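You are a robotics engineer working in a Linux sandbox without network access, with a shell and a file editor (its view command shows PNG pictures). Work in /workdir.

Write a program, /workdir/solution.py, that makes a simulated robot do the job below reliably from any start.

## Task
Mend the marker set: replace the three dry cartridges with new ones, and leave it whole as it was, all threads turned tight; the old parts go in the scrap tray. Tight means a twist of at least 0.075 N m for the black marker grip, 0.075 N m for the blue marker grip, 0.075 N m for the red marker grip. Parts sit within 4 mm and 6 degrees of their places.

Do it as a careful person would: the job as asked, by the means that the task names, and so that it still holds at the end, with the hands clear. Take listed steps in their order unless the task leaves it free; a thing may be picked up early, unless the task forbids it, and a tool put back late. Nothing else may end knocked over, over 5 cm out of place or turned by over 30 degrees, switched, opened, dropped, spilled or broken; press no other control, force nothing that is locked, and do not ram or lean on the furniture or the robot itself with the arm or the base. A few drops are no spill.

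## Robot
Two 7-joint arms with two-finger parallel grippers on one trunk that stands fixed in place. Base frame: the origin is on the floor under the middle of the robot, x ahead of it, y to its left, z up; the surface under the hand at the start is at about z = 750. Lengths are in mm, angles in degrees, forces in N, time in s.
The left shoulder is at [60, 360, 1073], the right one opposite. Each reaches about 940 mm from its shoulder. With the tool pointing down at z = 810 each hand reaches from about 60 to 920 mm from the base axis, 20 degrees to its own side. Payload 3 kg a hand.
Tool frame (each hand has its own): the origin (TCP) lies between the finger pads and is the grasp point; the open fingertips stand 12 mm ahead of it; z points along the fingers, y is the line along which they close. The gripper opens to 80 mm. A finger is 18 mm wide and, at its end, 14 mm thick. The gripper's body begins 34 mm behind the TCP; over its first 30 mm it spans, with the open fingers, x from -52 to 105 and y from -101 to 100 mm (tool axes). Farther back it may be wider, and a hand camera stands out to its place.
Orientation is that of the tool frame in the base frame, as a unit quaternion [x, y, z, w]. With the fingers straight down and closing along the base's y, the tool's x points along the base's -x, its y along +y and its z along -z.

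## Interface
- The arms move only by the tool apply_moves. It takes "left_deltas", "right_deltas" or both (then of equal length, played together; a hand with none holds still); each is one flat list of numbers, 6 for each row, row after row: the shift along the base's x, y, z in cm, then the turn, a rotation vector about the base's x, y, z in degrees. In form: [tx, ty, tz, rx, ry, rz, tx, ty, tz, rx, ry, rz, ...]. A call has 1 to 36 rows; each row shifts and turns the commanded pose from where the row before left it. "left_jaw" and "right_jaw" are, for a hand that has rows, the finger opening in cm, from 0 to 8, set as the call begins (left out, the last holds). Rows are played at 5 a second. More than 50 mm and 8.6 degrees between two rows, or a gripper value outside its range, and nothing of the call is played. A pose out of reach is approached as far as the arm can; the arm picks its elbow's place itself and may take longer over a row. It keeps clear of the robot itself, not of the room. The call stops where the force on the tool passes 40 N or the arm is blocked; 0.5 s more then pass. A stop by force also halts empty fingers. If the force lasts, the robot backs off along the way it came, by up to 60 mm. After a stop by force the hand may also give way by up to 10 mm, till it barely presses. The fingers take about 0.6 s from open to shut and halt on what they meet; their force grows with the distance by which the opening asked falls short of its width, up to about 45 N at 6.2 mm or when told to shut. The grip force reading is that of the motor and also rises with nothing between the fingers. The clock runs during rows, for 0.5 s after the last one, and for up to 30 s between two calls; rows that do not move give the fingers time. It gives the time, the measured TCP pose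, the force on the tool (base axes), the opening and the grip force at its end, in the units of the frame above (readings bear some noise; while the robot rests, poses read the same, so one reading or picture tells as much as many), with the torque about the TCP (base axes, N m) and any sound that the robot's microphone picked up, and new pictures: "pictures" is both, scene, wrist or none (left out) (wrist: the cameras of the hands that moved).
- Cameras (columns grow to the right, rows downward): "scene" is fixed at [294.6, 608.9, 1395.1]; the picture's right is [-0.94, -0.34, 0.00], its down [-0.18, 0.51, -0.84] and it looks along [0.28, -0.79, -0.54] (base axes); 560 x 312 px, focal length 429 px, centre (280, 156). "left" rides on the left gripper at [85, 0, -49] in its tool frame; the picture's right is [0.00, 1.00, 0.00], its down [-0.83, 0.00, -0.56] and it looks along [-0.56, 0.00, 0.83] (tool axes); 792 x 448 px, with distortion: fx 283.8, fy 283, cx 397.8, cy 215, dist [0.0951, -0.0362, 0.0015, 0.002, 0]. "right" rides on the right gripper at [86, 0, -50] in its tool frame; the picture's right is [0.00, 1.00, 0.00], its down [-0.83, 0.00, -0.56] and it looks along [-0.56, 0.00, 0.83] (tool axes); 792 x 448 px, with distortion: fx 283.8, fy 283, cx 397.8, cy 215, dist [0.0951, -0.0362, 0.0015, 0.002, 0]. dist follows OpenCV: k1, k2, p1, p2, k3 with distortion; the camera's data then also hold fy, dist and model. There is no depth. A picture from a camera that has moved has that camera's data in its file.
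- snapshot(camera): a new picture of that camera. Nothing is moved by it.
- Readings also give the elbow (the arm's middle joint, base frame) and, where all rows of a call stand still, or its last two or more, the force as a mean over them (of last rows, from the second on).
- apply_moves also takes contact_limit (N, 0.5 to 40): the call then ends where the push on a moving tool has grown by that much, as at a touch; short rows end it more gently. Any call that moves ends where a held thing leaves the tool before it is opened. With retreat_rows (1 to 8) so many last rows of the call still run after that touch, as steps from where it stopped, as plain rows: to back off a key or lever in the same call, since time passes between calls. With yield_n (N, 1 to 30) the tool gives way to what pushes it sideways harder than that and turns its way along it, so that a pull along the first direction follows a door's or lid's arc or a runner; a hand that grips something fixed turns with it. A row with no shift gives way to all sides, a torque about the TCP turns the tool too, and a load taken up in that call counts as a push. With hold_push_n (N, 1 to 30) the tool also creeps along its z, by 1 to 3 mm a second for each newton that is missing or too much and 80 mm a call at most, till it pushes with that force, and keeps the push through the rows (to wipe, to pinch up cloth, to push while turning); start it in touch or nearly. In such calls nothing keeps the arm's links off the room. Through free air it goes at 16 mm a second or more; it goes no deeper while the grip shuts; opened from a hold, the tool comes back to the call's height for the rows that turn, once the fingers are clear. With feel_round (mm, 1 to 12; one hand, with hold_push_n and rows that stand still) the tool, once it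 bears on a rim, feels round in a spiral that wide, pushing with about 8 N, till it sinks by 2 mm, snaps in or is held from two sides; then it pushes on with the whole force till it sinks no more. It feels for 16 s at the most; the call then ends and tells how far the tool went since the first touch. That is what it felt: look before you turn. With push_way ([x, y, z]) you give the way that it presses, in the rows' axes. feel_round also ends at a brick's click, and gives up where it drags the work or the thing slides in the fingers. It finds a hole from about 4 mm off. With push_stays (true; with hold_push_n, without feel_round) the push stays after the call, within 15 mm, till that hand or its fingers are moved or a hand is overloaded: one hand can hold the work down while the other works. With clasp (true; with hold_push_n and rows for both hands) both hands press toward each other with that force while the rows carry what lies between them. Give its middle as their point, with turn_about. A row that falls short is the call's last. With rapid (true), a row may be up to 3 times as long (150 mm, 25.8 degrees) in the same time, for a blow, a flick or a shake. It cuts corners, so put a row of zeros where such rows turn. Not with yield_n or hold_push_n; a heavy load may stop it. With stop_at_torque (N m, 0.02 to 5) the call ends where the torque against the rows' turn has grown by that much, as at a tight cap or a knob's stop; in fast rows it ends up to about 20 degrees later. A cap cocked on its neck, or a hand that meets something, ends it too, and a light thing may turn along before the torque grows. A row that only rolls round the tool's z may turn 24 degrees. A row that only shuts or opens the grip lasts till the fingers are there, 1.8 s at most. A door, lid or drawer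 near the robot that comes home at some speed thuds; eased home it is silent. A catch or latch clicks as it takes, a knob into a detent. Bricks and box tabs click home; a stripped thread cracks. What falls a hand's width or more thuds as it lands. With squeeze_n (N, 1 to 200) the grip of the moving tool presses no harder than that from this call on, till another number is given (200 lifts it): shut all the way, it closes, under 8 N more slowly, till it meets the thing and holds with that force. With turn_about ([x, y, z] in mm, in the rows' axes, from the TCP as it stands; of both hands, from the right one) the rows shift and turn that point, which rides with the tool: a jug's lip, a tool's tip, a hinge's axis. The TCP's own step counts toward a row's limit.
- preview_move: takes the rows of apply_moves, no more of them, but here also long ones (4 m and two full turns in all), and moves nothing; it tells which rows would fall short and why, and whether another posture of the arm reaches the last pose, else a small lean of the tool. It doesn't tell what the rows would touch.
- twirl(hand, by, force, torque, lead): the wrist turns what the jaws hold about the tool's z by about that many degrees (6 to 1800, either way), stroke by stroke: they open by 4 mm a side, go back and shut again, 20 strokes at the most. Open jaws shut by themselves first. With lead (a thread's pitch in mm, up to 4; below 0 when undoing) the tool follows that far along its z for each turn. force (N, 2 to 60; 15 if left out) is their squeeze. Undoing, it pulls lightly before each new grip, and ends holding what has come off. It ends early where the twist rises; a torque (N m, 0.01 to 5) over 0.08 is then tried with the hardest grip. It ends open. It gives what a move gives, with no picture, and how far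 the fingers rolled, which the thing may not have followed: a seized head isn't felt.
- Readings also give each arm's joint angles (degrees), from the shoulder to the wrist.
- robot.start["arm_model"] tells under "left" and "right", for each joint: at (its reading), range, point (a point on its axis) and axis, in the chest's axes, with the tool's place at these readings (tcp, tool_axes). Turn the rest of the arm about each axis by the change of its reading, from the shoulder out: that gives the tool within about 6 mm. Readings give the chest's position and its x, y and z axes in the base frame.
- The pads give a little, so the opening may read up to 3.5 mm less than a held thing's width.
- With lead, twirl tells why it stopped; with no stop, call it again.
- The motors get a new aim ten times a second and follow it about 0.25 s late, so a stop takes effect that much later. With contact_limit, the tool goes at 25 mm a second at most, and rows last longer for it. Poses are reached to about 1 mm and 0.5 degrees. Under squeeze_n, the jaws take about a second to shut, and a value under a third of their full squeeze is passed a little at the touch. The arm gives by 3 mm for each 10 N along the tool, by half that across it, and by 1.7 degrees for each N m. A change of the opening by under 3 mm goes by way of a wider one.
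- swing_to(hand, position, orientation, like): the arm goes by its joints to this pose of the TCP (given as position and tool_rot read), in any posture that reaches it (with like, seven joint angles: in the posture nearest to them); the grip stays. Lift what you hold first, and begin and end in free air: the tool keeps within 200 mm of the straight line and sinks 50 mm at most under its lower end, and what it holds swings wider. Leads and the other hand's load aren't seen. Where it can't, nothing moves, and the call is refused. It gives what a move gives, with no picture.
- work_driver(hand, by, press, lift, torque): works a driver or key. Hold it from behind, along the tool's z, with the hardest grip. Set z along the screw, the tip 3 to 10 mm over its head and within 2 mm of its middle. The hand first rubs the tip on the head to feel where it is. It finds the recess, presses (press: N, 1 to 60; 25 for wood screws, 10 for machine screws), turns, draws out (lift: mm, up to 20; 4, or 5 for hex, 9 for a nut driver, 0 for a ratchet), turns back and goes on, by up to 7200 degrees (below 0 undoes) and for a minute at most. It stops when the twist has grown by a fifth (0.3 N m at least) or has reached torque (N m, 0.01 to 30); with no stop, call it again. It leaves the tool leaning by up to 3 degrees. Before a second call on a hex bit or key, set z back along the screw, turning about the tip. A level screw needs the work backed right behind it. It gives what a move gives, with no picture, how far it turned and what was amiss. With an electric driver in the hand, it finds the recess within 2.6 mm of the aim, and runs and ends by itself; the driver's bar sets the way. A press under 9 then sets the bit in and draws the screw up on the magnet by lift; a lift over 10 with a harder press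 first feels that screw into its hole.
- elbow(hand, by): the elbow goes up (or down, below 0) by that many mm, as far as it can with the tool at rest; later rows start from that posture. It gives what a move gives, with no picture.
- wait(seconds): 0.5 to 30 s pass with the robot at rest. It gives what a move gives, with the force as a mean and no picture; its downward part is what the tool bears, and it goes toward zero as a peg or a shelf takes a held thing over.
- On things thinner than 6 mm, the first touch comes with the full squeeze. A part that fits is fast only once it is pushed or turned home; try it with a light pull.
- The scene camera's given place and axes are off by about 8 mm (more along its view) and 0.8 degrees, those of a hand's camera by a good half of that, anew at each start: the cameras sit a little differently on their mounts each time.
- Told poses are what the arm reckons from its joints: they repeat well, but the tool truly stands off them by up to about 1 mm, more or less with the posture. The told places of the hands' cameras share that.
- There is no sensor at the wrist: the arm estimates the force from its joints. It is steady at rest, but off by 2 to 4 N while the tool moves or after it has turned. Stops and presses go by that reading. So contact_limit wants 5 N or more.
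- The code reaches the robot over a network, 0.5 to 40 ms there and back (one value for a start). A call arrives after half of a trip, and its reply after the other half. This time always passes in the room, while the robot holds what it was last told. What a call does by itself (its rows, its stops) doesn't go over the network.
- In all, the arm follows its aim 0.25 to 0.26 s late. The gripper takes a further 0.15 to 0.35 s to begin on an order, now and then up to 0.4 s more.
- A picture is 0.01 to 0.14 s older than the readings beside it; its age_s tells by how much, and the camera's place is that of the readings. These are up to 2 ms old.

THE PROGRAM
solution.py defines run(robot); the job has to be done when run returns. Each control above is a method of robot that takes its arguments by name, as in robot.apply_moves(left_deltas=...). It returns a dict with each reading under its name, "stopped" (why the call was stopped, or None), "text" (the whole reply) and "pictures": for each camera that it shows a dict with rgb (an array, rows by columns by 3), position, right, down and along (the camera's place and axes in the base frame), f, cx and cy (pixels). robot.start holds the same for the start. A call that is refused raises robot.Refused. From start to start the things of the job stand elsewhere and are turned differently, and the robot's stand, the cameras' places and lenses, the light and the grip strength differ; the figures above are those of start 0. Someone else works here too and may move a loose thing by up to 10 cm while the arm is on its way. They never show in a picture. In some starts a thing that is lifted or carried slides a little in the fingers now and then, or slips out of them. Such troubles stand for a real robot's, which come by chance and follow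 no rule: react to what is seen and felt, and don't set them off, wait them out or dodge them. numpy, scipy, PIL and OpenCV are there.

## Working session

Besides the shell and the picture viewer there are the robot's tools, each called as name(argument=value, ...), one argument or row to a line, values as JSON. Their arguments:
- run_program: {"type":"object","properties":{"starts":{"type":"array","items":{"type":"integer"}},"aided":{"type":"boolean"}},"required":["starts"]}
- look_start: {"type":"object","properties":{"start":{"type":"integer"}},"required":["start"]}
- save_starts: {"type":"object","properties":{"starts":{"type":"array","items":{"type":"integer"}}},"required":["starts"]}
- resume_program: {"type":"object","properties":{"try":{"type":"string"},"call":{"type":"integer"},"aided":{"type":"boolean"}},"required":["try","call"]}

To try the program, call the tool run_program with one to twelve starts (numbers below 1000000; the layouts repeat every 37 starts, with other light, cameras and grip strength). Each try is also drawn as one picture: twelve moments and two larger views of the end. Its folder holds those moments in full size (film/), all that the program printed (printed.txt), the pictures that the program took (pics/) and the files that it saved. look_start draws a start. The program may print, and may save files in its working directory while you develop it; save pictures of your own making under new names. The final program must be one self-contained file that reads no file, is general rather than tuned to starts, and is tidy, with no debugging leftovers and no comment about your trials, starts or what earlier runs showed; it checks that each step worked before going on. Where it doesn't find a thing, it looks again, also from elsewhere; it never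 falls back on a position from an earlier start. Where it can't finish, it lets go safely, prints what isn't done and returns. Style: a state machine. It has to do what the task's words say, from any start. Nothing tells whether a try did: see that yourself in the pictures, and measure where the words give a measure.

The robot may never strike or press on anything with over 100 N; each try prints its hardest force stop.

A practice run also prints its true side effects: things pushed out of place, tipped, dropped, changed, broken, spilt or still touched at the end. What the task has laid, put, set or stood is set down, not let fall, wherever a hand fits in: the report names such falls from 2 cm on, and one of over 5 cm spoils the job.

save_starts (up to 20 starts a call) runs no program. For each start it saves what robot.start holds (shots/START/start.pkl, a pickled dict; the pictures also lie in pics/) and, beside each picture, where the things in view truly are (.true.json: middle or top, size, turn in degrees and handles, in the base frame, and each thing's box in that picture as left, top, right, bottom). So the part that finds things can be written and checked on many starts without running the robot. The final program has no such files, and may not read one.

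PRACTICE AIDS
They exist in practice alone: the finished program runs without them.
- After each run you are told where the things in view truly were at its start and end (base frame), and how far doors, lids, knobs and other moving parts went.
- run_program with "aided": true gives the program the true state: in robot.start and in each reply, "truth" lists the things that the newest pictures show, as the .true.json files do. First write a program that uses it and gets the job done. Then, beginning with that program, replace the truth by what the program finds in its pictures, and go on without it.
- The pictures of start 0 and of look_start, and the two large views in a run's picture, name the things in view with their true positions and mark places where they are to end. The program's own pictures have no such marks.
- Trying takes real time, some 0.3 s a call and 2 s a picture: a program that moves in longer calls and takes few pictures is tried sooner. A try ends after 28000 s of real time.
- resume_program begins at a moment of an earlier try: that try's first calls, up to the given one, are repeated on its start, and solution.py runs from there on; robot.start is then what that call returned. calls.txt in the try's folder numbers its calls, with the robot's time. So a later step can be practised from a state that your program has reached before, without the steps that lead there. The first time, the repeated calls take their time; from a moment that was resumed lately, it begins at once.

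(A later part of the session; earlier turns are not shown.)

```bash
cd /workdir && cat src/10_head* src/20_plan* src/30_arm*
```

```text
"""Refill three markers: grips off, dry cartridges to the tray, new ones in, grips back on and tight.

Lengths are in mm, angles in degrees, forces in N, twists in N m.  A hand's pose is its TCP, a yaw about the
vertical and a tilt; the fingers always close along a level line.  With yaw 0 and tilt 0 they point down and the
camera is on the robot's side; a positive tilt points them away from the camera's side.
"""
from collections import Counter, namedtuple
from contextlib import suppress
from enum import Enum
from itertools import permutations, product

import cv2
import numpy as np
from scipy.spatial.transform import Rotation

UP = np.array([0.0, 0.0, 1.0])
SIDE = {"right": 1, "left": -1}
COLOURS = ("red", "blue", "black")

# Sizes of the parts.  Heights count from the table, or from the part's own foot.
TABLE_GUESS = 750.0
HOLDER_HALF, HOLDER_TOP, HOLDER_SHIFT = (28.0, 90.0), 34.0, -4.0
SOCKET_PITCH = 58.0
BARREL_RADIUS, NECK_RADIUS, SHOULDER, MOUTH, BORE_FLOOR = 11.8, 8.5, 73.4, 79.4, 9.4
GRIP_RADIUS, GRIP_GREY, GRIP_LENGTH, CAP_RADIUS, CAP_TAPER = 11.0, 36.5, 70.0, 9.15, 0.94
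THREAD_PITCH, THREAD_TURN = 2.0, 730.0
INK_RADIUS, INK_BODY, INK_LENGTH, INK_PLUG, PLUG_TAPER, INK_FOOT = 6.0, 5.8, 95.0, 9.0, 0.9, 5.0
BLOCK_HALF, BLOCK_TOP = (30.0, 62.0), 30.0
TRAY_HALF, TRAY_CORNER, TRAY_RIM, TRAY_FLOOR, TRAY_WALL = (62.5, 50.0), 10.0, 22.0, 4.0, 3.0

# How the parts are held: the grip by its upper edge with the cap just under the palm, a cartridge near its top.
GRIP_HOLD, LYING_GRIP_HOLD, INK_HOLD = 38.5, 26.0, 86.5
FINGERTIP, FINGER_HALF = 12.0, 9.0
TWIST_NEEDED = 0.075

Pose = namedtuple("Pose", "p yaw tilt")


class Stuck(Exception):
    """A step cannot be carried out."""


def unit(v):
    return v / np.maximum(np.linalg.norm(v, axis=-1, keepdims=True), 1e-9)


def dot(a, b):
    return np.sum(a * b, axis=-1, keepdims=True)


def wrap(angle, period=360.0):
    return (angle + period / 2) % period - period / 2


def heading(yaw):
    """The level unit vector at this yaw."""
    a = np.radians(yaw)
    return np.stack([np.cos(a), np.sin(a), np.zeros_like(a)], -1)


def bearing(v):
    return np.degrees(np.arctan2(v[..., 1], v[..., 0]))


def at_height(p, z):
    return p * (1.0, 1.0, 0.0) + z * UP


def rotation(vector):
    return Rotation.from_rotvec(vector, degrees=True).as_matrix()


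def turned(yaw):
    """Axes, as columns, of a thing that stands upright at this yaw."""
    return np.stack([heading(yaw), heading(yaw + 90.0), UP], -1)


def tool_axes(yaw, tilt):
    """The tool's axes as columns; takes arrays too."""
    yaw, tilt = np.broadcast_arrays(np.asarray(yaw, float), np.asarray(tilt, float))
    ahead, c, s = heading(yaw), np.cos(np.radians(tilt))[..., None], np.sin(np.radians(tilt))[..., None]
    return np.stack([-c * ahead - s * UP, heading(yaw + 90.0), s * ahead - c * UP], -1)


# ---------------------------------------------------------------------------------------------- reach and clearance

UPPER_ARM, FOREARM, FOREARM_KINK, WRIST_BACK, WRIST_OFFSET = 326.6, 392.8, 12.1, 207.0, 88.0
STRETCH_LIMIT, HOPELESS = 700.0, 100.0
Posture = namedtuple("Posture", "stretch bend roll wrist")
Block = namedtuple("Block", "p yaw half radius top")


def excess(value, limit, scale):
    """A cost that is 0 up to the limit and 1 at one scale beyond it."""
    return (np.maximum(value - limit, 0) / scale) ** 2


def posture(shoulder, side, p, yaw, tilt):
    """The elbow-up posture for these poses: shoulder-to-wrist distance, joints 6 and 7, and the wrist's place."""
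    axes = tool_axes(yaw, tilt)
    z = axes[..., 2]
    hub = p - WRIST_BACK * z
    back = unit(shoulder - hub) + UP
    for _ in range(8):
        offset = unit(back - dot(back, z) * z)
        wrist = hub + WRIST_OFFSET * offset
        line = unit(wrist - shoulder)
        span = np.linalg.norm(wrist - shoulder, axis=-1, keepdims=True)
        dip = np.arccos(np.clip((span ** 2 + FOREARM ** 2 - UPPER_ARM ** 2) / (2 * span * FOREARM), -1, 1))
        dip = dip + np.radians(FOREARM_KINK)
        back = np.sin(dip) * unit(UP - dot(UP, line) * line) - np.cos(dip) * line
    level_roll = side * (bearing(p - shoulder) - yaw)
    roll = -side * np.degrees(np.arctan2(dot(offset, axes[..., 1]), dot(offset, axes[..., 0])))[..., 0]
    bend = np.degrees(np.arcsin(np.clip(dot(back, offset), -1, 1)))[..., 0]
    return Posture(span[..., 0], bend, level_roll + wrap(roll - level_roll), wrist)


def strain(shoulder, side, p, yaw, tilt):
    """How awkward these poses are for the arm: 0 is easy, HOPELESS is out of its range."""
    q = posture(shoulder, side, p, yaw, tilt)
    roll = np.abs(q.roll + 45.0)
    sideways = np.sin(np.radians(tilt)) * np.sin(np.radians(yaw - bearing(p - shoulder)))
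    awkward = excess(q.stretch, 660, 20) + excess(35, q.bend, 10) + excess(roll, 100, 15) + (sideways / 0.4) ** 2
    return awkward + excess(q.stretch, STRETCH_LIMIT, 0.8) + excess(12, q.bend, 1) + excess(roll, 145, 1)


def box_skin(low, high, step):
    grids = [np.linspace(a, b, max(2, int(np.ceil((b - a) / step)) + 1)) for a, b in zip(low, high)]
    points = np.stack(np.meshgrid(*grids), -1).reshape(-1, 3)
    return points[np.any(np.isclose(points, low) | np.isclose(points, high), axis=1)]


def finger_boxes(opening):
    """The fingers as boxes in the tool's frame."""
    boxes = []
    for inner, outer, half, z0, z1 in ((0, 14, FINGER_HALF, -6, FINGERTIP), (8, 22, 10, -20, -6), (10, 26, 11, -34, -20)):
        near, far = opening / 2 + inner, opening / 2 + outer
        boxes += [((-half, near, z0), (half, far, z1)), ((-half, -far, z0), (half, -near, z1))]
    return boxes


def hand_skin(opening):
    """Points on the fingers, the hand's body, its camera and the last link, in the tool's frame."""
    body = [((-21, -101, -55), (21, 101, -34)), ((-31, -102, -110), (31, 102, -55)), ((-53, -19, -82), (-28, 19, -43))]
    camera = box_skin((-13, -14, -13), (13, 14, 13), 7) @ Rotation.from_euler("y", 34, degrees=True).as_matrix()
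    stalk = np.linspace((30, 0, -84), (78, 0, -62), 7)
    link = [46 * heading(a) - z * UP for a in range(0, 360, 20) for z in range(110, 261, 25)]
    return np.vstack([box_skin(*b, 6) for b in finger_boxes(opening)] + [box_skin(*b, 11) for b in body]
                     + [camera + (90, 0, -66), stalk, link])


def column(p, radius, top):
    return Block(p, 0.0, (0.0, 0.0), radius, top)


def gap_to(points, block):
    """Distance of points from an upright block with rounded corners."""
    c, s = np.cos(np.radians(block.yaw)), np.sin(np.radians(block.yaw))
    dx, dy = points[..., 0] - float(block.p[0]), points[..., 1] - float(block.p[1])
    u, v = np.abs(float(c) * dx + float(s) * dy) - block.half[0], np.abs(float(c) * dy - float(s) * dx) - block.half[1]
    beside = np.hypot(np.maximum(u, 0), np.maximum(v, 0)) + np.minimum(np.maximum(u, v), 0) - block.radius
    return np.maximum(beside, points[..., 2] - float(block.top))


def clearance(shoulder, side, p, yaw, tilt, skin, blocks, table):
    """The least gap between the hand's skin at each pose and the blocks or the table."""
    axes = tool_axes(yaw, tilt).astype(np.float32)
    skin = skin.astype(np.float32) @ np.swapaxes(axes, -1, -2) + np.asarray(p, np.float32)[..., None, :]
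    wrist = posture(shoulder, side, p, yaw, tilt).wrist
    gap = np.minimum(skin[..., 2].min(-1), wrist[..., 2] - 75) - table
    for block in blocks:
        gap = np.minimum(gap, np.minimum(gap_to(skin, block).min(-1), gap_to(wrist, block) - 75))
    return gap


def grid(*values):
    """Every combination of the values, as one flat array for each of them."""
    return [g.ravel() for g in np.meshgrid(*[np.asarray(v, float) for v in values])]


# ------------------------------------------------------------------------------------------------------------ the arms

ROW_SHIFT, ROW_TURN, ROW_ROLL, MAX_ROWS = 40.0, 7.6, 22.0, 36


def between(a, b, share):
    return Pose(*(u + share * (v - u) for u, v in zip(a, b)))


def raised(pose, by):
    return pose._replace(p=pose.p + by * UP)


def at_level(pose, other):
    return pose._replace(p=at_height(pose.p, other.p[2]))


def steps_along(start, path, shift=ROW_SHIFT, roll=ROW_ROLL):
    """The path cut into poses that lie one row apart."""
    poses = []
    for goal in path:
        swing, tip = goal.yaw - start.yaw, goal.tilt - start.tilt
        way = np.linalg.norm(goal.p - start.p)
        only_rolls = max(abs(start.tilt), abs(goal.tilt)) < 0.3 and way < 2
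        count = int(np.ceil(max(way / shift, np.hypot(swing, tip) / (roll if only_rolls else ROW_TURN), 1)))
        poses += [between(start, goal, (k + 1) / count) for k in range(count)]
        start = goal
    return poses


def stacked(poses):
    return Pose(*(np.array(column) for column in zip(*poses)))


class Arm:
    """One arm with its gripper and camera."""

    def __init__(self, robot, name):
        start = robot.start
        self.robot, self.name, self.side = robot, name, SIDE[name]
        self.shoulder = start["chest position"] + start["arm_model"][name]["point"][0] @ np.array(start["chest axes"])
        self.home = Pose(np.array([620.0, -510.0 * self.side, 1010.0]), 0.0, 0.0)
        self.camera_error = np.zeros(6)
        self.read(start)
        self.aim, self.drift = self.pose, np.zeros(6)
        self.eye = (start["pictures"][name]["position"] - self.pose.p) @ self.axes

    def read(self, reply):
        self.reply = reply
        p = np.array(reply[f"{self.name}_position"], float)
        self.axes = Rotation.from_quat(reply[f"{self.name}_tool_rot"]).as_matrix()
        rough_yaw = bearing(p - self.shoulder) - self.side * reply[f"{self.name}_joint angles"][6]
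        yaw = rough_yaw + wrap(bearing(self.axes[:, 1]) - 90.0 - rough_yaw)
        self.pose = Pose(p, yaw, np.degrees(np.arctan2(self.axes[:, 2] @ heading(yaw), -self.axes[2, 2])))
        self.width = reply[f"{self.name}_grip_width"]

    def strain(self, pose):
        return strain(self.shoulder, self.side, *pose)

    def clearance(self, pose, skin, blocks, table):
        return clearance(self.shoulder, self.side, *pose, skin, blocks, table)

    def rows(self, poses):
        p, axes, rows = self.aim.p + self.drift[:3], rotation(self.drift[3:]) @ tool_axes(*self.aim[1:]), []
        for goal in poses:
            turn = Rotation.from_matrix(tool_axes(*goal[1:]) @ axes.T).as_rotvec(degrees=True)
            rows += [float(v) for v in (*(goal.p - p) / 10, *turn)]
            p, axes = goal.p, tool_axes(*goal[1:])
        return rows

    def note_drift(self):
        """In free air, most of the gap between aim and reading is drift; the next row takes it out."""
        turn = Rotation.from_matrix(self.axes @ tool_axes(*self.aim[1:]).T).as_rotvec(degrees=True)
        if np.linalg.norm(self.pose.p - self.aim.p) > 4.0 or np.linalg.norm(turn) > 1.2:
            self.aim = self.pose
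        else:
            self.drift = 0.7 * np.concatenate([self.pose.p - self.aim.p, turn])

    def send(self, poses, opening=None, **options):
        """Plays one row for each pose and keeps track of the pose that the arm aims at."""
        if opening is not None:
            options[f"{self.name}_jaw"] = opening / 10
        self.read(self.robot.apply_moves(**{f"{self.name}_deltas": self.rows(poses)}, **options))
        self.drift = np.zeros(6)
        if not self.reply["stopped"]:
            self.aim = poses[-1]
            return True
        way = stacked([between(a, b, share) for a, b in zip([self.aim] + poses, poses) for share in np.linspace(0, 1, 51)])
        miss = np.linalg.norm(way.p - self.pose.p, axis=1) + 0.3 * np.hypot(way.yaw - self.pose.yaw, way.tilt - self.pose.tilt)
        self.aim = Pose(*(v[np.argmin(miss)] for v in way)) if miss.min() < 3.0 else self.pose
        return False

    def move(self, *path, shift=ROW_SHIFT, roll=ROW_ROLL, **options):
        """Follows the path; False if the move was stopped."""
        poses = steps_along(self.aim, path, shift, roll)
        return all(self.send(poses[first:first + MAX_ROWS], **options) for first in range(0, len(poses), MAX_ROWS))

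    def can_follow(self, path):
        poses = steps_along(self.aim, path)
        poses = poses[:-1][::len(poses) // (MAX_ROWS - 1) + 1] + poses[-1:]
        return "every row is in reach" in self.robot.preview_move(**{f"{self.name}_deltas": self.rows(poses)})["text"]

    def feel(self, goal, shift=6.0):
        """Goes to the goal by touch; False if something is in the way.  A touch counts when it repeats."""
        origin, touched = self.aim, None
        for attempt in range(6):
            if self.move(goal, shift=shift, contact_limit=5 + attempt // 2):
                return True
            if touched is not None and np.linalg.norm(self.pose.p - touched) < 1.2:
                break
            touched, shift = self.pose.p, 2.0
            self.move(between(self.aim, origin, min(1.0, 3.0 / max(np.linalg.norm(touched - origin.p), 0.1))))
        return False

    def open(self, opening):
        self.send([self.aim], opening)

    def shut(self, force):
        self.send([self.aim] * 2, 0.0, squeeze_n=force)

    def twirl(self, squeeze, torque):
        """Screws down what lies between the fingers; True once the twist has risen to the torque."""
        self.read(self.robot.twirl(hand=self.name, by=200, force=squeeze, torque=torque, lead=THREAD_PITCH))
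        self.aim = self.pose._replace(tilt=0.0)
        return "rose to the torque" in (self.reply["stopped"] or "")

    def raise_elbow(self):
        """Tilted poses push the elbow aside; this brings it back over the shoulder."""
        if 25.0 < abs(self.reply[f"{self.name}_joint angles"][2]):
            self.read(self.robot.elbow(hand=self.name, by=400))
            self.note_drift()

    def look(self):
        self.send([self.aim], pictures="wrist")
        self.note_drift()
        return View(self.reply["pictures"][self.name], self)
```

```bash
cd /workdir && cat src/70_job*
```

```text
# ------------------------------------------------------------------------------------------------------------- the job

LIGHT_SQUEEZE, TWIRL_SQUEEZE, SQUEEZE, FIRM_SQUEEZE = 7.0, 20.0, 22.0, 40.0
TWIST_ASKED, BARREL_PLAY, BY_THE_CAP = 1.7 * TWIST_NEEDED, 3.5, GRIP_HOLD + 6.0
# Poses to look from, for the right hand: ahead of, left of and above the holder, then yaw and tilt.
CLOSE_VIEWS = ((-75, -30, 185, 0, 30), (-25, -75, 190, -25, 0), (-30, -20, 190, 85, 0), (-55, -45, 190, 185, 0))
WIDE_VIEWS = ((-40, 70, 250, -15, 0), (-40, -90, 250, -15, 0), (20, -70, 230, 70, 0))
OTHER_VIEWS = ((-10, 120, 220, -50, 0), (-70, 0, 280, 0, 10), (0, -180, 230, 30, 0), (0, -20, 230, 130, 0))
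MOST_TRIES = 6


class State(Enum):
    SURVEY, CHOOSE, UNSCREW, PARK, FETCH, SCRAP, LAY, INSERT, FIT, TIGHTEN, INSPECT, RECOVER, GIVE_UP, END = range(14)


class Job:
    """The state machine: each state is a method that gives the next state, or raises Stuck."""

    def __init__(self, robot):
        self.robot = robot
        self.arms = [Arm(robot, name) for name in SIDE]
        self.bench = Bench()
        self.eyes = Eyes(self.bench)
        self.plan = Planner(self.bench, self.arms)
        self.arm, self.surveyed = self.arms[0], False
        self.stick = self.hold = None

    def run(self):
        state, tries = State.SURVEY, Counter()
        while state is not State.END:
            tries[state, self.stick] += state is not State.CHOOSE
            if tries[state, self.stick] > MOST_TRIES:
                state = State.GIVE_UP
            try:
                state = getattr(self, state.name.lower())()
            except (Stuck, self.robot.Refused) as trouble:
                print(f"{state.name.lower()}: {trouble}")
                state = State.END if state is State.GIVE_UP else State.RECOVER
        self.report()

    # ---- moves that all states share

    def use(self, arm):
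        """Makes this the working arm, with the other one out of the way."""
        for other in self.arms:
            if other is not arm and np.linalg.norm(other.pose.p - other.home.p) > 20:
                self.arm = other
                self.travel(other.home)
        self.arm = arm or self.arm

    def check_load(self):
        """Notes where the held stick is now, if it is still held."""
        arm, stick = self.arm, self.stick
        if self.hold is not None:
            if arm.width < stick.radius:
                stick.place, self.hold = "lost", None
                raise Stuck(f"the {stick.name} has slipped out of the fingers")
            if stick.kind == "grip" and arm.width < 2 * CAP_RADIUS + 0.5 and along_of(self.hold) < BY_THE_CAP:
                self.hold = held_at(angle_of(self.hold), GRIP_LENGTH - 8.0)
                raise Stuck(f"the {stick.name} has slid in the fingers")
            stick.foot, stick.axis = arm.pose.p + arm.axes @ self.hold.foot, arm.axes @ self.hold.axis

    def move(self, *path, **options):
        arrived = self.arm.move(*path, **options)
        self.check_load()
        return arrived

    def feel(self, goal, **options):
        """Goes toward the goal by touch; gives how far short of it the hand ends."""
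        arrived = self.arm.feel(goal, **options)
        self.check_load()
        return 0.0 if arrived else np.linalg.norm(self.arm.pose.p - goal.p)

    def try_travel(self, goal, onward=()):
        """Goes to the goal above everything, if the arm can get there and further along the onward path."""
        arm = self.arm
        skin = hand_skin(max(arm.width, GRIP_OPENING))
        if self.hold is not None:
            skin = np.vstack([skin, stick_skin(self.stick, self.hold)])
        elif abs(arm.aim.tilt) < 1.0:
            arm.raise_elbow()
        for _ in range(3):
            path = next((route for route in self.plan.routes(arm, goal, skin) if arm.can_follow([*route, *onward])), None)
            if path is None:
                break
            arrived = self.move(*path)
            arm.note_drift()
            if arrived and np.linalg.norm(arm.pose.p - goal.p) < 6.0:
                return True
        return False

    def travel(self, goal):
        if not self.try_travel(goal):
            raise Stuck(f"the {self.arm.name} hand finds no way to {np.round(goal.p)}")

    def above(self, pose, by):
        return pose._replace(p=at_height(pose.p, max(pose.p[2] + by, self.bench.table + 135.0)))

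    def approach(self, choose, height, purpose, aside=None):
        """Goes above the best pose that an arm can really reach, or aside of that, and gives that choice."""
        self.plan.refused = []
        for _ in range(10):
            choice = choose()
            if choice.cost > 3 * HOPELESS:
                break
            self.use(choice.arm)
            hover = self.above(choice.pose, height)
            if self.try_travel(aside(choice.pose) if aside else hover, [hover, choice.pose]):
                return choice
            self.plan.refused.append(choice)
        raise Stuck(f"no hand can reach a pose to {purpose} the {self.stick.name}")

    def carry(self, planning, height, purpose, aside=None):
        """Brings the held stick above the pose that the planning picks, and gives that pose."""
        return self.approach(lambda: planning(self.arm, self.stick, self.hold), height, purpose, aside).pose

    def look(self, at_load=False):
        """A view from where the hand is; at_load also measures how its load sits."""
        view = self.arm.look()
        self.check_load()
        if self.hold is not None:
            if at_load:
                self.hold = self.eyes.see_held(view, self.stick, self.hold)
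                self.check_load()
            view.load = [self.stick.body()]
        return view

    def look_from(self, stations):
        arm, views = self.arm, []
        for ahead, left, up, yaw, tilt in stations:
            offset = (ahead, arm.side * left, up)
            if self.try_travel(Pose(self.bench.by_holder(*offset) if self.bench.holder else WORK_AREA + offset, arm.side * yaw, tilt)):
                views.append(self.look())
        return views

    def find(self, turns=()):
        """Sees the stick from here.  With views from further turns of the wrist, the camera's errors cancel."""
        start, views = self.arm.aim, [self.look()]
        for turn in turns:
            self.move(start._replace(yaw=start.yaw + turn))
            views.append(self.look())
        if turns:
            self.move(start)
        if not self.eyes.see_stick(views, self.stick):
            raise Stuck(f"the {self.stick.name} is not where it should be")

    def find_holder(self, view):
        """True if the holder is in its place, False if it has shifted a little."""
        before = self.bench.holder
        if not self.eyes.see_holder([view]):
            raise Stuck("the holder is not where it was")
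        return np.linalg.norm(self.bench.holder.p - before.p) < 6.0

    def take(self, choose, squeeze, turns=()):
        """Grips the stick, after a look from just above it; plans anew if it has been moved."""
        stick = self.stick
        near = 50.0 if stick.kind == "grip" else 28.0
        for _ in range(3):
            if stick.place == "lost":
                break
            _, arm, planned, hold = self.approach(choose, max(near + 8.0, 45.0), "grip")
            hover, opening = arm.aim, opening_for(stick, hold)
            if abs(opening - arm.width) > 3.0:
                arm.open(opening)
            self.find(turns)
            grasp = pose_on(stick, hold, planned.yaw)
            if np.linalg.norm(grasp.p - planned.p) > 6.0 or abs(grasp.yaw - planned.yaw) > 6.0:
                continue
            self.move(raised(grasp, near))
            if self.feel(grasp, shift=10.0) < 3.0:
                arm.shut(squeeze)
                if abs(arm.width - 2 * stick.radius + 0.8) < 2.8:
                    return closed(hold)
                arm.open(opening)
            self.move(hover)
        raise Stuck(f"the {stick.name} cannot be gripped")

    def let_go(self, opening, place):
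        self.stick.place, self.hold = place, None
        self.arm.open(opening)

    def put_down(self, pose, opening, place):
        """Lowers the held stick till it rests, lets go, and sees that it has stayed."""
        self.move(raised(pose, 20.0))
        if self.feel(raised(pose, -5.0), shift=4.0) == 0 and self.stick.upright:
            raise Stuck(f"there is no table under the {self.stick.name}")
        self.let_go(opening, place)
        self.move(self.above(pose, 110.0))
        self.find()

    def rise(self):
        arm = self.arm
        if self.hold is not None and self.stick.place != "hand":
            self.hold = None
        if self.hold is None and arm.width < GRIP_OPENING - 3.0:
            arm.open(GRIP_OPENING)
        self.move(raised(arm.aim, max(self.bench.table + 190.0 - arm.aim.p[2], 0.0)), shift=15.0)

    def screw(self, first, way, count):
        """One more full stroke after count of them; the hand follows what is left of the thread."""
        arm, grip = self.arm, self.stick
        thread = THREAD_TURN * (grip.marker.loose == (way < 0))
        start, end = (raised(first, way * THREAD_PITCH * min(n * 2 * HALF_STROKE, thread) / 360) for n in (count, count + 1))
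        if count:
            arm.open(GRIP_OPENING)
            arm.move(start)
            arm.shut(SQUEEZE)
        if abs(arm.width - 2 * GRIP_RADIUS) > 4.0 or not arm.move(end._replace(yaw=start.yaw + 2 * way * HALF_STROKE)):
            raise Stuck(f"the {grip.name} cannot be turned")
        return (count + 1) * 2 * HALF_STROKE > thread

    def due(self):
        """The next step and its stick.

        All grips come off first, so that the hands have room; they go back on last.  A stick that is hemmed in waits.
        """
        steps = ((State.UNSCREW, "grip", lambda m: m.grip.place == "barrel" and m.new.place != "barrel"),
                 (State.FETCH, "dry", lambda m: m.grip.place != "barrel" and m.dry.place != "tray"),
                 (State.FETCH, "new", lambda m: "barrel" not in (m.grip.place, m.dry.place, m.new.place)),
                 (State.TIGHTEN, "grip", lambda m: m.grip.place == "barrel" and m.loose),
                 (State.FETCH, "grip", lambda m: m.grip.place != "barrel" and m.new.place == "barrel"))
        self.plan.refused = []
        for (state, kind, is_due), stick in product(steps, sorted(self.bench.sticks[::-1], key=lambda s: s.upright)):
            if stick.kind == kind and is_due(stick.marker) and not stick.given_up:
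                if stick.place not in ("table", "tray") or self.plan.fetching(stick).cost < 3 * HOPELESS:
                    return state, stick
        return State.INSPECT, None

    # ---- the states

    def survey(self):
        """Finds the markers, learns how each hand's camera sits, and finds the cartridges and the tray."""
        views = [View(self.robot.start["pictures"][arm.name], arm) for arm in self.arms]
        if not self.eyes.search_holder(views if self.bench.holder is None else self.look_from(WIDE_VIEWS)):
            if not self.eyes.search_holder(self.look_from(OTHER_VIEWS)):
                raise Stuck("the markers are not to be seen")
        for arm in self.arms:
            self.use(arm)
            close = self.look_from(CLOSE_VIEWS)
            if not self.eyes.calibrate(arm, close):
                raise Stuck("the views of the holder do not agree")
            views += close
        for view in views:
            view.remount()
        missing = self.eyes.search_all(views)
        self.eyes.map_table(views)
        self.surveyed = True
        return State.RECOVER if missing else State.CHOOSE

    def choose(self):
        if self.hold is None:
            state, self.stick = self.due()
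            return state
        if self.stick.kind == "dry":
            return State.SCRAP
        if is_crosswise(self.hold):
            return State.LAY
        if self.stick.kind == "new":
            return State.INSERT
        return State.FIT if self.stick.marker.new.place == "barrel" and along_of(self.hold) < BY_THE_CAP else State.PARK

    def unscrew(self):
        grip = self.stick
        hold = self.take(lambda: self.plan.screwing(grip, 1), FIRM_SQUEEZE, turns=(120.0, 240.0))
        first = self.arm.aim
        for count in range(7):
            if self.screw(first, 1, count):
                self.hold, grip.marker.loose, end = hold, True, self.arm.aim
                self.move(raised(end, 18.0), shift=9.0)
                if self.eyes.shows_cartridge(self.look(), grip.marker):
                    grip.place = "hand"
                    self.move(raised(end, 38.0), shift=10.0)
                    return State.CHOOSE
                self.feel(end)
                self.hold, grip.marker.loose = None, False
        raise Stuck(f"the {grip.name} does not come off")

    def park(self):
        pose = self.carry(self.plan.parking, 0.0, "set down")
        foot = pose.p + tool_axes(*pose[1:]) @ self.hold.foot
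        if not self.find_holder(self.look(at_load=True)):
            return State.PARK
        self.put_down(pose_for(self.hold, foot, pose.yaw), GRIP_OPENING, "table")
        return State.CHOOSE

    def fetch(self):
        stick = self.stick
        self.hold = self.take(lambda: self.plan.fetching(stick), SQUEEZE)
        lift, stick.place = MOUTH - BORE_FLOOR + 15.0 if stick.place == "barrel" else 45.0, "hand"
        self.move(raised(self.arm.aim, lift), shift=15.0)
        return State.CHOOSE

    def scrap(self):
        expected = self.bench.tray
        self.carry(self.plan.scrapping, 120.0, "scrap")
        if not self.eyes.see_tray([self.look()]):
            raise Stuck("the tray is not where it was")
        if np.linalg.norm(self.bench.tray.p - expected.p) > 10.0:
            return State.SCRAP
        pose = self.plan.scrapping(self.arm, self.stick, self.hold).pose
        self.travel(self.above(pose, 120.0))
        self.put_down(pose, LET_GO_OPENING, "tray")
        return State.CHOOSE

    def lay(self):
        """Lays a stick that could only be taken crosswise where it can be taken properly."""
        self.put_down(self.carry(self.plan.laying, 120.0, "lay down"), opening_for(self.stick, self.hold), "table")
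        return State.CHOOSE

    def insert(self):
        arm, new, depth = self.arm, self.stick, MOUTH - BORE_FLOOR
        yaw = self.carry(self.plan.seating, depth + 38.0, "put in", lambda pose: self.plan.showing(arm, pose, self.hold)).yaw
        if not self.find_holder(self.look(at_load=True)):
            return State.INSERT
        for ahead in (0.7, 3.5, -2.0):
            pose = pose_for(self.hold, self.bench.seat(new) + ahead * heading(yaw), yaw)
            self.move(at_level(pose, arm.aim), raised(pose, depth + 8.0))
            if self.feel(raised(pose, depth - 12.0), shift=3.0) == 0 and self.feel(raised(pose, 2.0), shift=10.0) < 6.0:
                self.let_go(LET_GO_OPENING, "barrel")
                self.move(self.above(pose, 45.0))
                self.find()
                return State.CHOOSE
            self.move(raised(pose, depth + 10.0))
        self.move(raised(pose, depth + 38.0))
        raise Stuck(f"the {new.name} does not go into its barrel")

    def fit(self):
        arm, grip = self.arm, self.stick
        yaw = self.carry(self.plan.seating, 51.0, "put on").yaw
        if not self.find_holder(self.look(at_load=True)):
            return State.FIT
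        for ahead in (0.0, 2.5, -2.5):
            pose = pose_for(self.hold, self.bench.seat(grip) + ahead * heading(yaw), yaw)
            self.move(raised(pose, 34.0))
            if self.feel(raised(pose, -4.0), shift=4.0) < 5.5:
                self.let_go(GRIP_OPENING, "barrel")
                self.move(raised(pose, 58.0))
                self.bench.settle_sticks()
                return State.CHOOSE
            self.move(raised(arm.aim, 34.0 + pose.p[2] - arm.aim.p[2]))
        raise Stuck(f"the {grip.name} does not go onto its barrel")

    def tighten(self):
        grip = self.stick
        self.take(lambda: self.plan.screwing(grip, -1), SQUEEZE, turns=(-120.0, -240.0))
        arm, first = self.arm, self.arm.aim
        for count in range(3):
            self.screw(first, -1, count)
        arm.open(GRIP_OPENING)
        arm.move(arm.aim._replace(yaw=first.yaw - HALF_STROKE))
        if not any(arm.twirl(TWIRL_SQUEEZE, TWIST_ASKED) for _ in range(4)):
            raise Stuck(f"the {grip.name} does not get tight")
        grip.marker.loose = False
        arm.shut(LIGHT_SQUEEZE)
        arm.move(arm.aim._replace(yaw=arm.aim.yaw + BARREL_PLAY))
        arm.open(GRIP_OPENING)
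        self.move(raised(arm.aim, 60.0))
        self.bench.settle_sticks()
        self.find()
        return State.CHOOSE

    def inspect(self):
        """A last look at everything; what is found out of its place is dealt with again."""
        self.eyes.search_all(self.look_from(WIDE_VIEWS))
        if self.due()[1]:
            return State.CHOOSE
        self.use(None)
        return State.END

    def recover(self):
        """Rises clear, looks round, and finds whatever has been moved or lost."""
        self.rise()
        if not self.surveyed:
            return State.SURVEY
        views = self.look_from(WIDE_VIEWS)
        if self.eyes.search_all(views):
            missing = self.eyes.search_all(views + self.look_from(OTHER_VIEWS))
            if missing and (self.stick is None or self.stick.name in missing):
                raise Stuck(f"not to be seen: {', '.join(missing)}")
        return State.CHOOSE

    def give_up(self):
        """Sets down what the hand holds and leaves that stick alone from now on."""
        stick = self.stick
        if self.hold is not None:
            with suppress(Stuck):
                (self.park if is_end_on(stick, self.hold) else self.lay)()
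        if self.hold is not None:
            self.feel(self.arm.aim._replace(p=at_height(self.arm.aim.p, self.bench.table)))
            self.let_go(GRIP_OPENING, "lost")
        self.rise()
        if stick is None:
            self.use(None)
            return State.END
        stick.given_up = True
        return State.CHOOSE

    def report(self):
        for marker in self.bench.markers:
            undone = [text for text, done in (("its dry cartridge is not in the tray", marker.dry.place == "tray"),
                                              ("it has no new cartridge", marker.new.place == "barrel"),
                                              ("its grip is not on tight", marker.grip.place == "barrel" and not marker.loose))
                      if not done]
            print(f"{marker.colour} marker: {', '.join(undone) or 'mended'}")


def run(robot):
    Job(robot).run()
```

```bash
cd /workdir && cat src/40_vision* src/50_bench*
```

```text
# ------------------------------------------------------------------------------------------------- pictures and shapes

Place = namedtuple("Place", "p axes")
Shape = namedtuple("Shape", "outline low high colour taper", defaults=[1.0])
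Body = namedtuple("Body", "shapes place")
Match = namedtuple("Match", "place change support count")
SCAN_STEP, ROUND = 2.5, 32


def to_world(place, points):
    return place.p + points @ place.axes.T


def to_local(place, points):
    return (points - place.p) @ np.linalg.inv(place.axes).T


def disc(radius, at=(0.0, 0.0), corners=ROUND):
    return at + radius * heading(np.arange(corners) * 360.0 / corners)[:, :2]


def rectangle(half, at=(0.0, 0.0), radius=0.0):
    quarters = [heading(90.0 * k + np.linspace(0, 90, 4 if radius else 1))[:, :2] for k in range(4)]
    signs = ((1, 1), (-1, 1), (-1, -1), (1, -1))
    return at + np.vstack([np.subtract(half, radius) * sign + radius * arc for sign, arc in zip(signs, quarters)])


def faces(shape):
    """The planes round a convex prism, as outward normals and offsets: its sides, then its foot and its top."""
    along = unit(np.roll(shape.outline, -1, 0) - shape.outline)
    sides = np.column_stack([along[:, 1], -along[:, 0], np.zeros(len(along))])
    offsets = np.sum(sides[:, :2] * shape.outline, 1)
    return np.vstack([sides, -UP, UP]), np.append(offsets, (-shape.low, shape.high))


def hidden(bodies, eye, points):
    """Which of the points lie behind one of the bodies."""
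    points = points + 1.5 * unit(eye - points)
    covered = np.zeros(len(points), bool)
    for body in bodies:
        start = to_local(body.place, eye)
        rays = to_local(body.place, points) - start
        for shape in body.shapes:
            normals, offsets = faces(shape)
            slope = rays @ normals.T + 1e-9
            crossing = (offsets - normals @ start) / slope
            covered |= np.where(slope < 0, crossing, 0.0).max(1) < np.where(slope > 0, crossing, 1.0).min(1).clip(None, 1.0)
    return covered


def contour(shape, eye, step):
    """Points along the prism's outline as seen from the eye, and the outline's direction at each."""
    normals, offsets = faces(shape)
    *sides, foot, top = normals @ eye > offsets
    sides, count = np.array(sides), len(shape.outline)
    low = np.column_stack([shape.outline, np.full(count, shape.low)])
    high = low.mean(0) + shape.taper * (low - low.mean(0)) + (shape.high - shape.low) * UP
    lines = ((low, np.roll(low, -1, 0), sides != foot), (high, np.roll(high, -1, 0), sides != top),
             (low, high, sides != np.roll(sides, 1)))
    starts = np.vstack([a[shown] for a, _, shown in lines])
    spans = np.vstack([(b - a)[shown] for a, b, shown in lines])
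    lengths = np.linalg.norm(spans, axis=1)
    ends = np.cumsum(lengths)
    marks = np.arange(step / 2, lengths.sum(), step)
    line = np.searchsorted(ends, marks)
    return starts[line] + spans[line] * (1 - (ends[line] - marks) / lengths[line])[:, None], unit(spans[line])


def likeness(rgb, colour):
    """How much the pixels look like that colour; a difference of 1 is a clear contrast."""
    r, g, b = np.moveaxis(rgb + 10.0, -1, 0)
    if colour == "red":
        return 3.0 * (r - g) / (r + g)
    if colour == "blue":
        return 3.0 * (b - g) / (b + g)
    if colour == "wood":
        return 6.0 * (g - b) / (g + b)
    if colour == "black":
        return -2.0 * np.log(np.maximum(np.maximum(r, g), b))
    return 2.0 * np.log(np.minimum(np.minimum(r, g), b))


class View:
    """A picture from a hand's camera.  What the fingers cover reads as NaN."""

    def __init__(self, picture, arm):
        self.arm, self.tool, self.width, self.load = arm, Place(arm.pose.p, arm.axes), arm.width, []
        self.told = Place(np.array(picture["position"]), np.stack([picture[k] for k in ("right", "down", "along")], -1))
        self.focal = np.array([picture["f"], picture.get("fy", picture["f"])])
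        self.centre = np.array([picture["cx"], picture["cy"]])
        self.distortion = picture.get("dist", np.zeros(5))
        self.whole = cv2.GaussianBlur(picture["rgb"].astype(np.float32), (0, 0), 0.7)
        self.remount()

    def mounted(self, error):
        """The camera's place if it sits off its mount by this shift and turn."""
        return Place(to_world(self.told, error[:3]), self.told.axes @ rotation(error[3:]))

    def remount(self):
        self.camera, self.rgb = self.mounted(self.arm.camera_error), self.whole.copy()
        for box in finger_boxes(self.width):
            corners = self.project(to_world(self.tool, np.stack(grid(*zip(*box)), -1)))
            hull = cv2.convexHull(np.round(corners).astype(np.int32))
            cv2.fillConvexPoly(self.rgb, hull, (np.nan,) * 3)

    def project(self, points, camera=None):
        x, y, depth = np.moveaxis(to_local(camera or self.camera, points), -1, 0)
        x, y = x / np.maximum(depth, 1.0), y / np.maximum(depth, 1.0)
        k1, k2, p1, p2, k3 = self.distortion
        r2 = np.minimum(x * x + y * y, 2.6)
        scale = 1 + r2 * (k1 + r2 * (k2 + r2 * k3))
        bent = (x * scale + 2 * p1 * x * y + p2 * (r2 + 2 * x * x), y * scale + 2 * p2 * x * y + p1 * (r2 + 2 * y * y))
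        return np.where((r2 < 2.6)[..., None], self.centre + self.focal * np.stack(bent, -1), -1000.0)

    def pixels(self, at):
        flat = at.reshape(len(at), -1, 2).astype(np.float32)
        found = cv2.remap(self.rgb, flat, None, cv2.INTER_LINEAR, borderValue=(np.nan,) * 3)
        return found.reshape(*at.shape[:-1], 3)

    def colours(self, points):
        return self.pixels(self.project(points))


class Edges:
    """A body's outline in one view, with the steps in the picture that each of its points may belong to."""

    def __init__(self, view, camera, body, others, reach):
        eye, parts = to_local(body.place, camera.p), []
        for shape in body.shapes:
            if shape.colour:
                middle = np.append(shape.outline.mean(0), (shape.low + shape.high) / 2)
                points, ways = contour(shape, eye, 4.0 * np.linalg.norm(eye - middle) / view.focal[0])
                on_end = (np.abs(ways[:, 2]) < 0.5) & (len(shape.outline) == ROUND)
                worth = np.where(on_end, 2.5, 1.0) * (0.4 if shape.colour == "black" else 1.0)
                parts.append((points, ways, worth, np.tile(middle, (len(points), 1)), np.full(len(points), shape.colour)))
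        points, ways, worth, middles, colours = (np.concatenate(column) for column in zip(*parts))
        at, ahead, inside = (view.project(to_world(body.place, q), camera) for q in (points, points + 0.2 * ways, middles))
        along = unit(ahead - at)
        outward = along[:, ::-1] * (1, -1)
        outward *= np.sign(dot(outward, at - inside))
        self.offsets = np.arange(-reach - 2.0, reach + 2.1, 0.5)
        across = at[:, None] + self.offsets[:, None] * outward[:, None]
        profile = np.mean([view.pixels(across + k * along[:, None]) for k in (-1.5, 0.0, 1.5)], 0)
        keep = np.isfinite(profile[:, len(self.offsets) // 2, 0])
        keep &= ~hidden([body, *others, *view.load], camera.p, to_world(body.place, points))
        self.view, self.points, self.at, self.outward, self.colours = view, points[keep], at[keep], outward[keep], colours[keep]
        self.worth = worth[keep]
        self.find_steps(profile[keep])

    def find_steps(self, profile):
        """Finds the peaks of contrast across the outline and weighs them by how well their inner side fits."""
        inner, outer = profile[:, :-8], profile[:, 8:]
        slope = np.linalg.norm(profile[:, 4:] - profile[:, :-4], axis=-1)
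        before, peak, after = slope[:, 1:-3], slope[:, 2:-2], slope[:, 3:-1]
        self.offsets = self.offsets[4:-4] + 0.25 * (after - before) / np.maximum(2 * peak - before - after, 1e-6)
        weight = (peak >= before) * (peak > after) * np.clip(peak / (8.0 + 0.06 * (inner + outer).mean(-1)) - 0.5, 0, 1)
        for colour in set(self.colours):
            own = self.colours == colour
            inside = likeness(inner[own], colour)
            least = {"grey": 1.0, "wood": 0.8, "white": 0.35, "black": 0.35}.get(colour, 0.0)
            weight[own] *= np.clip(2.5 * (inside - likeness(outer[own], colour)), least, 1)
            if colour in ("red", "blue", "wood"):
                weight[own] *= np.clip(4.0 * inside - 1.0, 0, 1)
            else:
                weight[own] *= np.clip(3.0 - 4.0 * np.maximum(likeness(inner[own], "red"), likeness(inner[own], "blue")), 0, 1)
        self.weight = np.nan_to_num(weight)
        self.offsets = np.where(self.weight > 0, self.offsets, 0.0)

    def shift(self, place, camera):
        """How far outward the points move, in pixels, with the body and the camera in these places."""
        return dot(self.view.project(to_world(place, self.points), camera) - self.at, self.outward)[:, 0]


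def fit(views, shapes, arrange, spread, others=(), reaches=(10.0, 3.0)):
    """Moves a body till its outline lies on edges in the views.

    arrange(change) gives the body's place and the cameras' places; spread is how far each number of the change is
    expected to be from 0.  The match's support is the share of the outline that has found an edge.
    """
    spread, change = np.asarray(spread, float), np.zeros(len(spread))
    for reach in reaches:
        place, cameras = arrange(change)
        seen = [Edges(view, camera, Body(shapes, place), others, reach) for view, camera in zip(views, cameras)]
        nudged = [arrange(change + 0.05 * step) for step in np.eye(len(change))]
        slopes = np.stack([np.concatenate([e.shift(moved, c) for e, c in zip(seen, eyes)]) for moved, eyes in nudged], -1) / 0.05
        offsets, weight, worth = (np.concatenate([getattr(e, k) for e in seen]) for k in ("offsets", "weight", "worth"))
        step = np.zeros(len(change))
        for blur in np.geomspace(0.7 * reach, 0.8, 14):
            miss = offsets - (slopes @ step)[:, None]
            pull = weight * np.exp(-0.5 * (miss / blur) ** 2)
            share = worth[:, None] * pull / (pull.sum(1, keepdims=True) + 0.15) / (3.0 * blur) ** 2
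            stiffness = slopes.T @ (slopes * share.sum(1)[:, None]) + np.diag(spread ** -2)
            step = step + np.linalg.solve(stiffness, slopes.T @ (share * miss).sum(1) - (change + step) / spread ** 2)
        change = change + step
    found = (weight * (np.abs(offsets - (slopes @ step)[:, None]) < 1.3)).max(1, initial=0.0)
    return Match(arrange(change)[0], change, float(found @ worth / (worth.sum() + 3.0)), float(worth.sum()))


def scan(views, contrasts, middle, reach, turns, allowed=None, most=4):
    """The best places, within reach of the middle, for a thing that shows these contrasts.

    Each contrast is a colour, a point of the thing that should look like it, and a point that should do so less.
    allowed(points, axes) tells at which of the points the thing can be when it is turned like that.
    """
    size, margin = int(reach / SCAN_STEP), 44
    line = SCAN_STEP * np.arange(-size - margin, size + margin + 1)
    floor = middle + np.stack([*np.meshgrid(line, line, indexing="ij"), np.zeros((len(line),) * 2)], -1)
    total, count = np.zeros((2, len(turns), 2 * size + 1, 2 * size + 1), np.float32)
    for view in views:
        planes = {}
        for k, axes in enumerate(turns):
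            for colour, *pair in contrasts:
                values = []
                for x, y, z in np.round(np.array(pair) @ axes.T / (SCAN_STEP, SCAN_STEP, 1.0)).astype(int):
                    if (colour, z) not in planes:
                        planes[colour, z] = likeness(view.colours(floor + z * UP), colour)
                    values.append(planes[colour, z][margin + x:len(line) - margin + x, margin + y:len(line) - margin + y])
                contrast = np.clip(values[0] - values[1], -0.5, 1.0)
                shown = np.isfinite(contrast)
                total[k] += np.where(shown, contrast, 0.0)
                count[k] += shown
    score, found = total / (count + 0.5 * len(contrasts)), []
    if allowed:
        score[~np.array([allowed(floor[margin:-margin, margin:-margin], axes) for axes in turns])] = -1.0
    for _ in range(most):
        k, i, j = np.unravel_index(np.argmax(score), score.shape)
        found.append((float(score[k, i, j]), Place(floor[margin + i, margin + j], turns[k])))
        score[np.arange(k - 1, k + 2) % len(turns), max(i - 4, 0):i + 5, max(j - 4, 0):j + 5] = -1.0
    return found


# ---------------------------------------------------------------------------------------------- what is on the table

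Spot = namedtuple("Spot", "p yaw")
Hold = namedtuple("Hold", "foot axis")
TableMap = namedtuple("TableMap", "corner room")
MAP_STEP = 3.0
TRAY_SHAPES = [Shape(rectangle(TRAY_HALF, radius=TRAY_CORNER) / 1.02, 0.0, TRAY_RIM, "white", 1.02)]
BLOCK_SHAPES = [Shape(rectangle(BLOCK_HALF), 0.0, BLOCK_TOP, "wood")]


def leaning(axis):
    """Axes, as columns, whose third one is this."""
    return rotation(unit(np.cross(UP, axis)) * np.degrees(np.arccos(np.clip(axis[2], -1, 1))))


def standing(spot):
    return Place(spot.p, turned(spot.yaw))


class Stick:
    """A marker's grip with its cap, or a cartridge: a round thing with a foot and an axis.

    Its place is one of barrel, block, tray, table (anywhere else), hand and lost.
    """

    def __init__(self, kind, marker):
        self.kind, self.marker, colour = kind, marker, marker.colour
        if kind == "grip":
            self.name, self.length, self.radius, self.hold = f"{colour} grip", GRIP_LENGTH, GRIP_RADIUS, GRIP_HOLD
            self.shapes = [Shape(disc(GRIP_RADIUS), 0.4, GRIP_GREY - 2.5, "grey"),
                           Shape(disc(CAP_RADIUS), GRIP_GREY, GRIP_LENGTH, colour, CAP_TAPER)]
        else:
            self.name, self.length, self.radius, self.hold = f"{kind} {colour} cartridge", INK_LENGTH, INK_RADIUS, INK_HOLD
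            body, plug = (colour, "white") if kind == "new" else ("white", colour)
            self.shapes = [Shape(disc(INK_BODY), 0.0, INK_LENGTH - INK_PLUG, body),
                           Shape(disc(INK_RADIUS), INK_LENGTH - INK_PLUG, INK_LENGTH, plug, PLUG_TAPER)]
        self.place = "lost" if kind == "new" else "barrel"
        self.foot, self.axis, self.given_up = None, UP, False

    @property
    def upright(self):
        return self.axis[2] > 0.95

    @property
    def middle(self):
        return self.foot + self.axis * self.length / 2

    @property
    def seat_height(self):
        """How high over the table its foot is when it is on or in its marker."""
        return SHOULDER + self.marker.loose * THREAD_PITCH * THREAD_TURN / 360 if self.kind == "grip" else BORE_FLOOR

    def body(self):
        return Body(self.shapes, Place(self.foot, leaning(self.axis)))

    def block(self, trim=0.0):
        if self.upright:
            return column(self.foot, self.radius, self.foot[2] + self.length - trim)
        return Block(self.middle, bearing(self.axis), (self.length / 2 * np.hypot(*self.axis[:2]), 0.0), self.radius,
                     self.middle[2] + self.length / 2 * abs(self.axis[2]) + self.radius)


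class Marker:
    def __init__(self, colour):
        self.colour, self.socket, self.loose = colour, 0.0, False
        self.grip, self.dry, self.new = self.sticks = [Stick(kind, self) for kind in ("grip", "dry", "new")]

    def shapes(self):
        """The barrel with all that is in and on it, round the marker's own axis."""
        shapes = [Shape(disc(BARREL_RADIUS, corners=6), INK_FOOT, SHOULDER, self.colour),
                  Shape(disc(NECK_RADIUS), SHOULDER, MOUTH, self.colour)]
        for stick in self.sticks:
            if stick.place == "barrel":
                up = stick.seat_height
                shapes += [shape._replace(low=shape.low + up, high=shape.high + up) for shape in stick.shapes]
        return shapes


class Bench:
    """Where everything was last seen."""

    def __init__(self):
        self.table = TABLE_GUESS
        self.holder = self.tray = self.ink_block = self.table_map = None
        self.markers = [Marker(colour) for colour in COLOURS]
        self.sticks = [stick for marker in self.markers for stick in marker.sticks]

    def by_holder(self, ahead, left, up=0.0):
        return to_world(standing(self.holder), np.stack(np.broadcast_arrays(ahead, left, up), -1))

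    def seat(self, stick):
        """Where the stick's foot is when it is on or in its marker."""
        return self.by_holder(0.0, stick.marker.socket, stick.seat_height)

    def bare_round(self, points):
        """How far the table is bare round each of the points."""
        corner, room = self.table_map
        cells = np.clip(np.round((points - corner)[..., :2] / MAP_STEP).astype(int), 0, len(room) - 1)
        return room[cells[..., 0], cells[..., 1]]

    def height_over_ground(self, points):
        """How high the points are over the holder, the block, the tray's rim or else the table."""
        solids = [self.holder_block()] + [Block(*spot, half, 0.0, self.table + top) for spot, half, top in (
            (self.ink_block, BLOCK_HALF, BLOCK_TOP), (self.tray, TRAY_HALF, TRAY_RIM)) if spot]
        below = at_height(points, self.table)
        return points[..., 2] - np.max([np.where(gap_to(below, solid) < 0, solid.top, self.table) for solid in solids], 0)

    def settle_sticks(self):
        for stick in self.sticks:
            if stick.place == "barrel":
                stick.foot, stick.axis = self.seat(stick), UP

    def holder_shapes(self, sockets=None):
        outline = rectangle(HOLDER_HALF, (HOLDER_SHIFT, 0.0))
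        shapes = [Shape(outline, 0.0, HOLDER_TOP - 0.1, None), Shape(outline, HOLDER_TOP - 0.1, HOLDER_TOP, "white")]
        for marker, socket in zip(self.markers, sockets or [marker.socket for marker in self.markers]):
            shapes += [shape._replace(outline=shape.outline + (0.0, socket)) for shape in marker.shapes()]
        return shapes

    def bodies(self, skip=None):
        """Everything that may hide something, without the thing to skip."""
        found = [stick.body() for stick in self.sticks if stick is not skip and stick.place in ("block", "table", "tray")]
        if self.holder is not None and self.holder is not skip:
            found.append(Body(self.holder_shapes(), standing(self.holder)))
        if self.ink_block is not None and self.ink_block is not skip:
            found.append(Body(BLOCK_SHAPES, standing(self.ink_block)))
        return found

    def holder_block(self):
        return Block(self.by_holder(HOLDER_SHIFT, 0.0), self.holder.yaw, HOLDER_HALF, 0.0, self.table + HOLDER_TOP)

    def blocks(self, skip=(), trim=0.0):
        """Everything that a hand must keep clear of.  Upright grips count as lower by trim."""
        found = [self.holder_block()]
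        for marker in self.markers:
            socket = self.by_holder(0.0, marker.socket)
            found += [column(socket, BARREL_RADIUS, self.table + SHOULDER), column(socket, NECK_RADIUS, self.table + MOUTH)]
        found += [stick.block(trim * (stick.kind == "grip")) for stick in self.sticks
                  if stick not in skip and stick.place not in ("hand", "lost")]
        if self.ink_block is not None:
            found.append(Block(*self.ink_block, BLOCK_HALF, 0.0, self.table + BLOCK_TOP))
        if self.tray is not None:
            axes, (a, b), wall = turned(self.tray.yaw), TRAY_HALF, TRAY_WALL / 2
            for sign in (1, -1):
                for offset, half in (((sign * (a - wall), 0, 0), (wall, b)), ((0, sign * (b - wall), 0), (a, wall))):
                    found.append(Block(self.tray.p + axes @ offset, self.tray.yaw, half, 0.0, self.table + TRAY_RIM))
        return found
```

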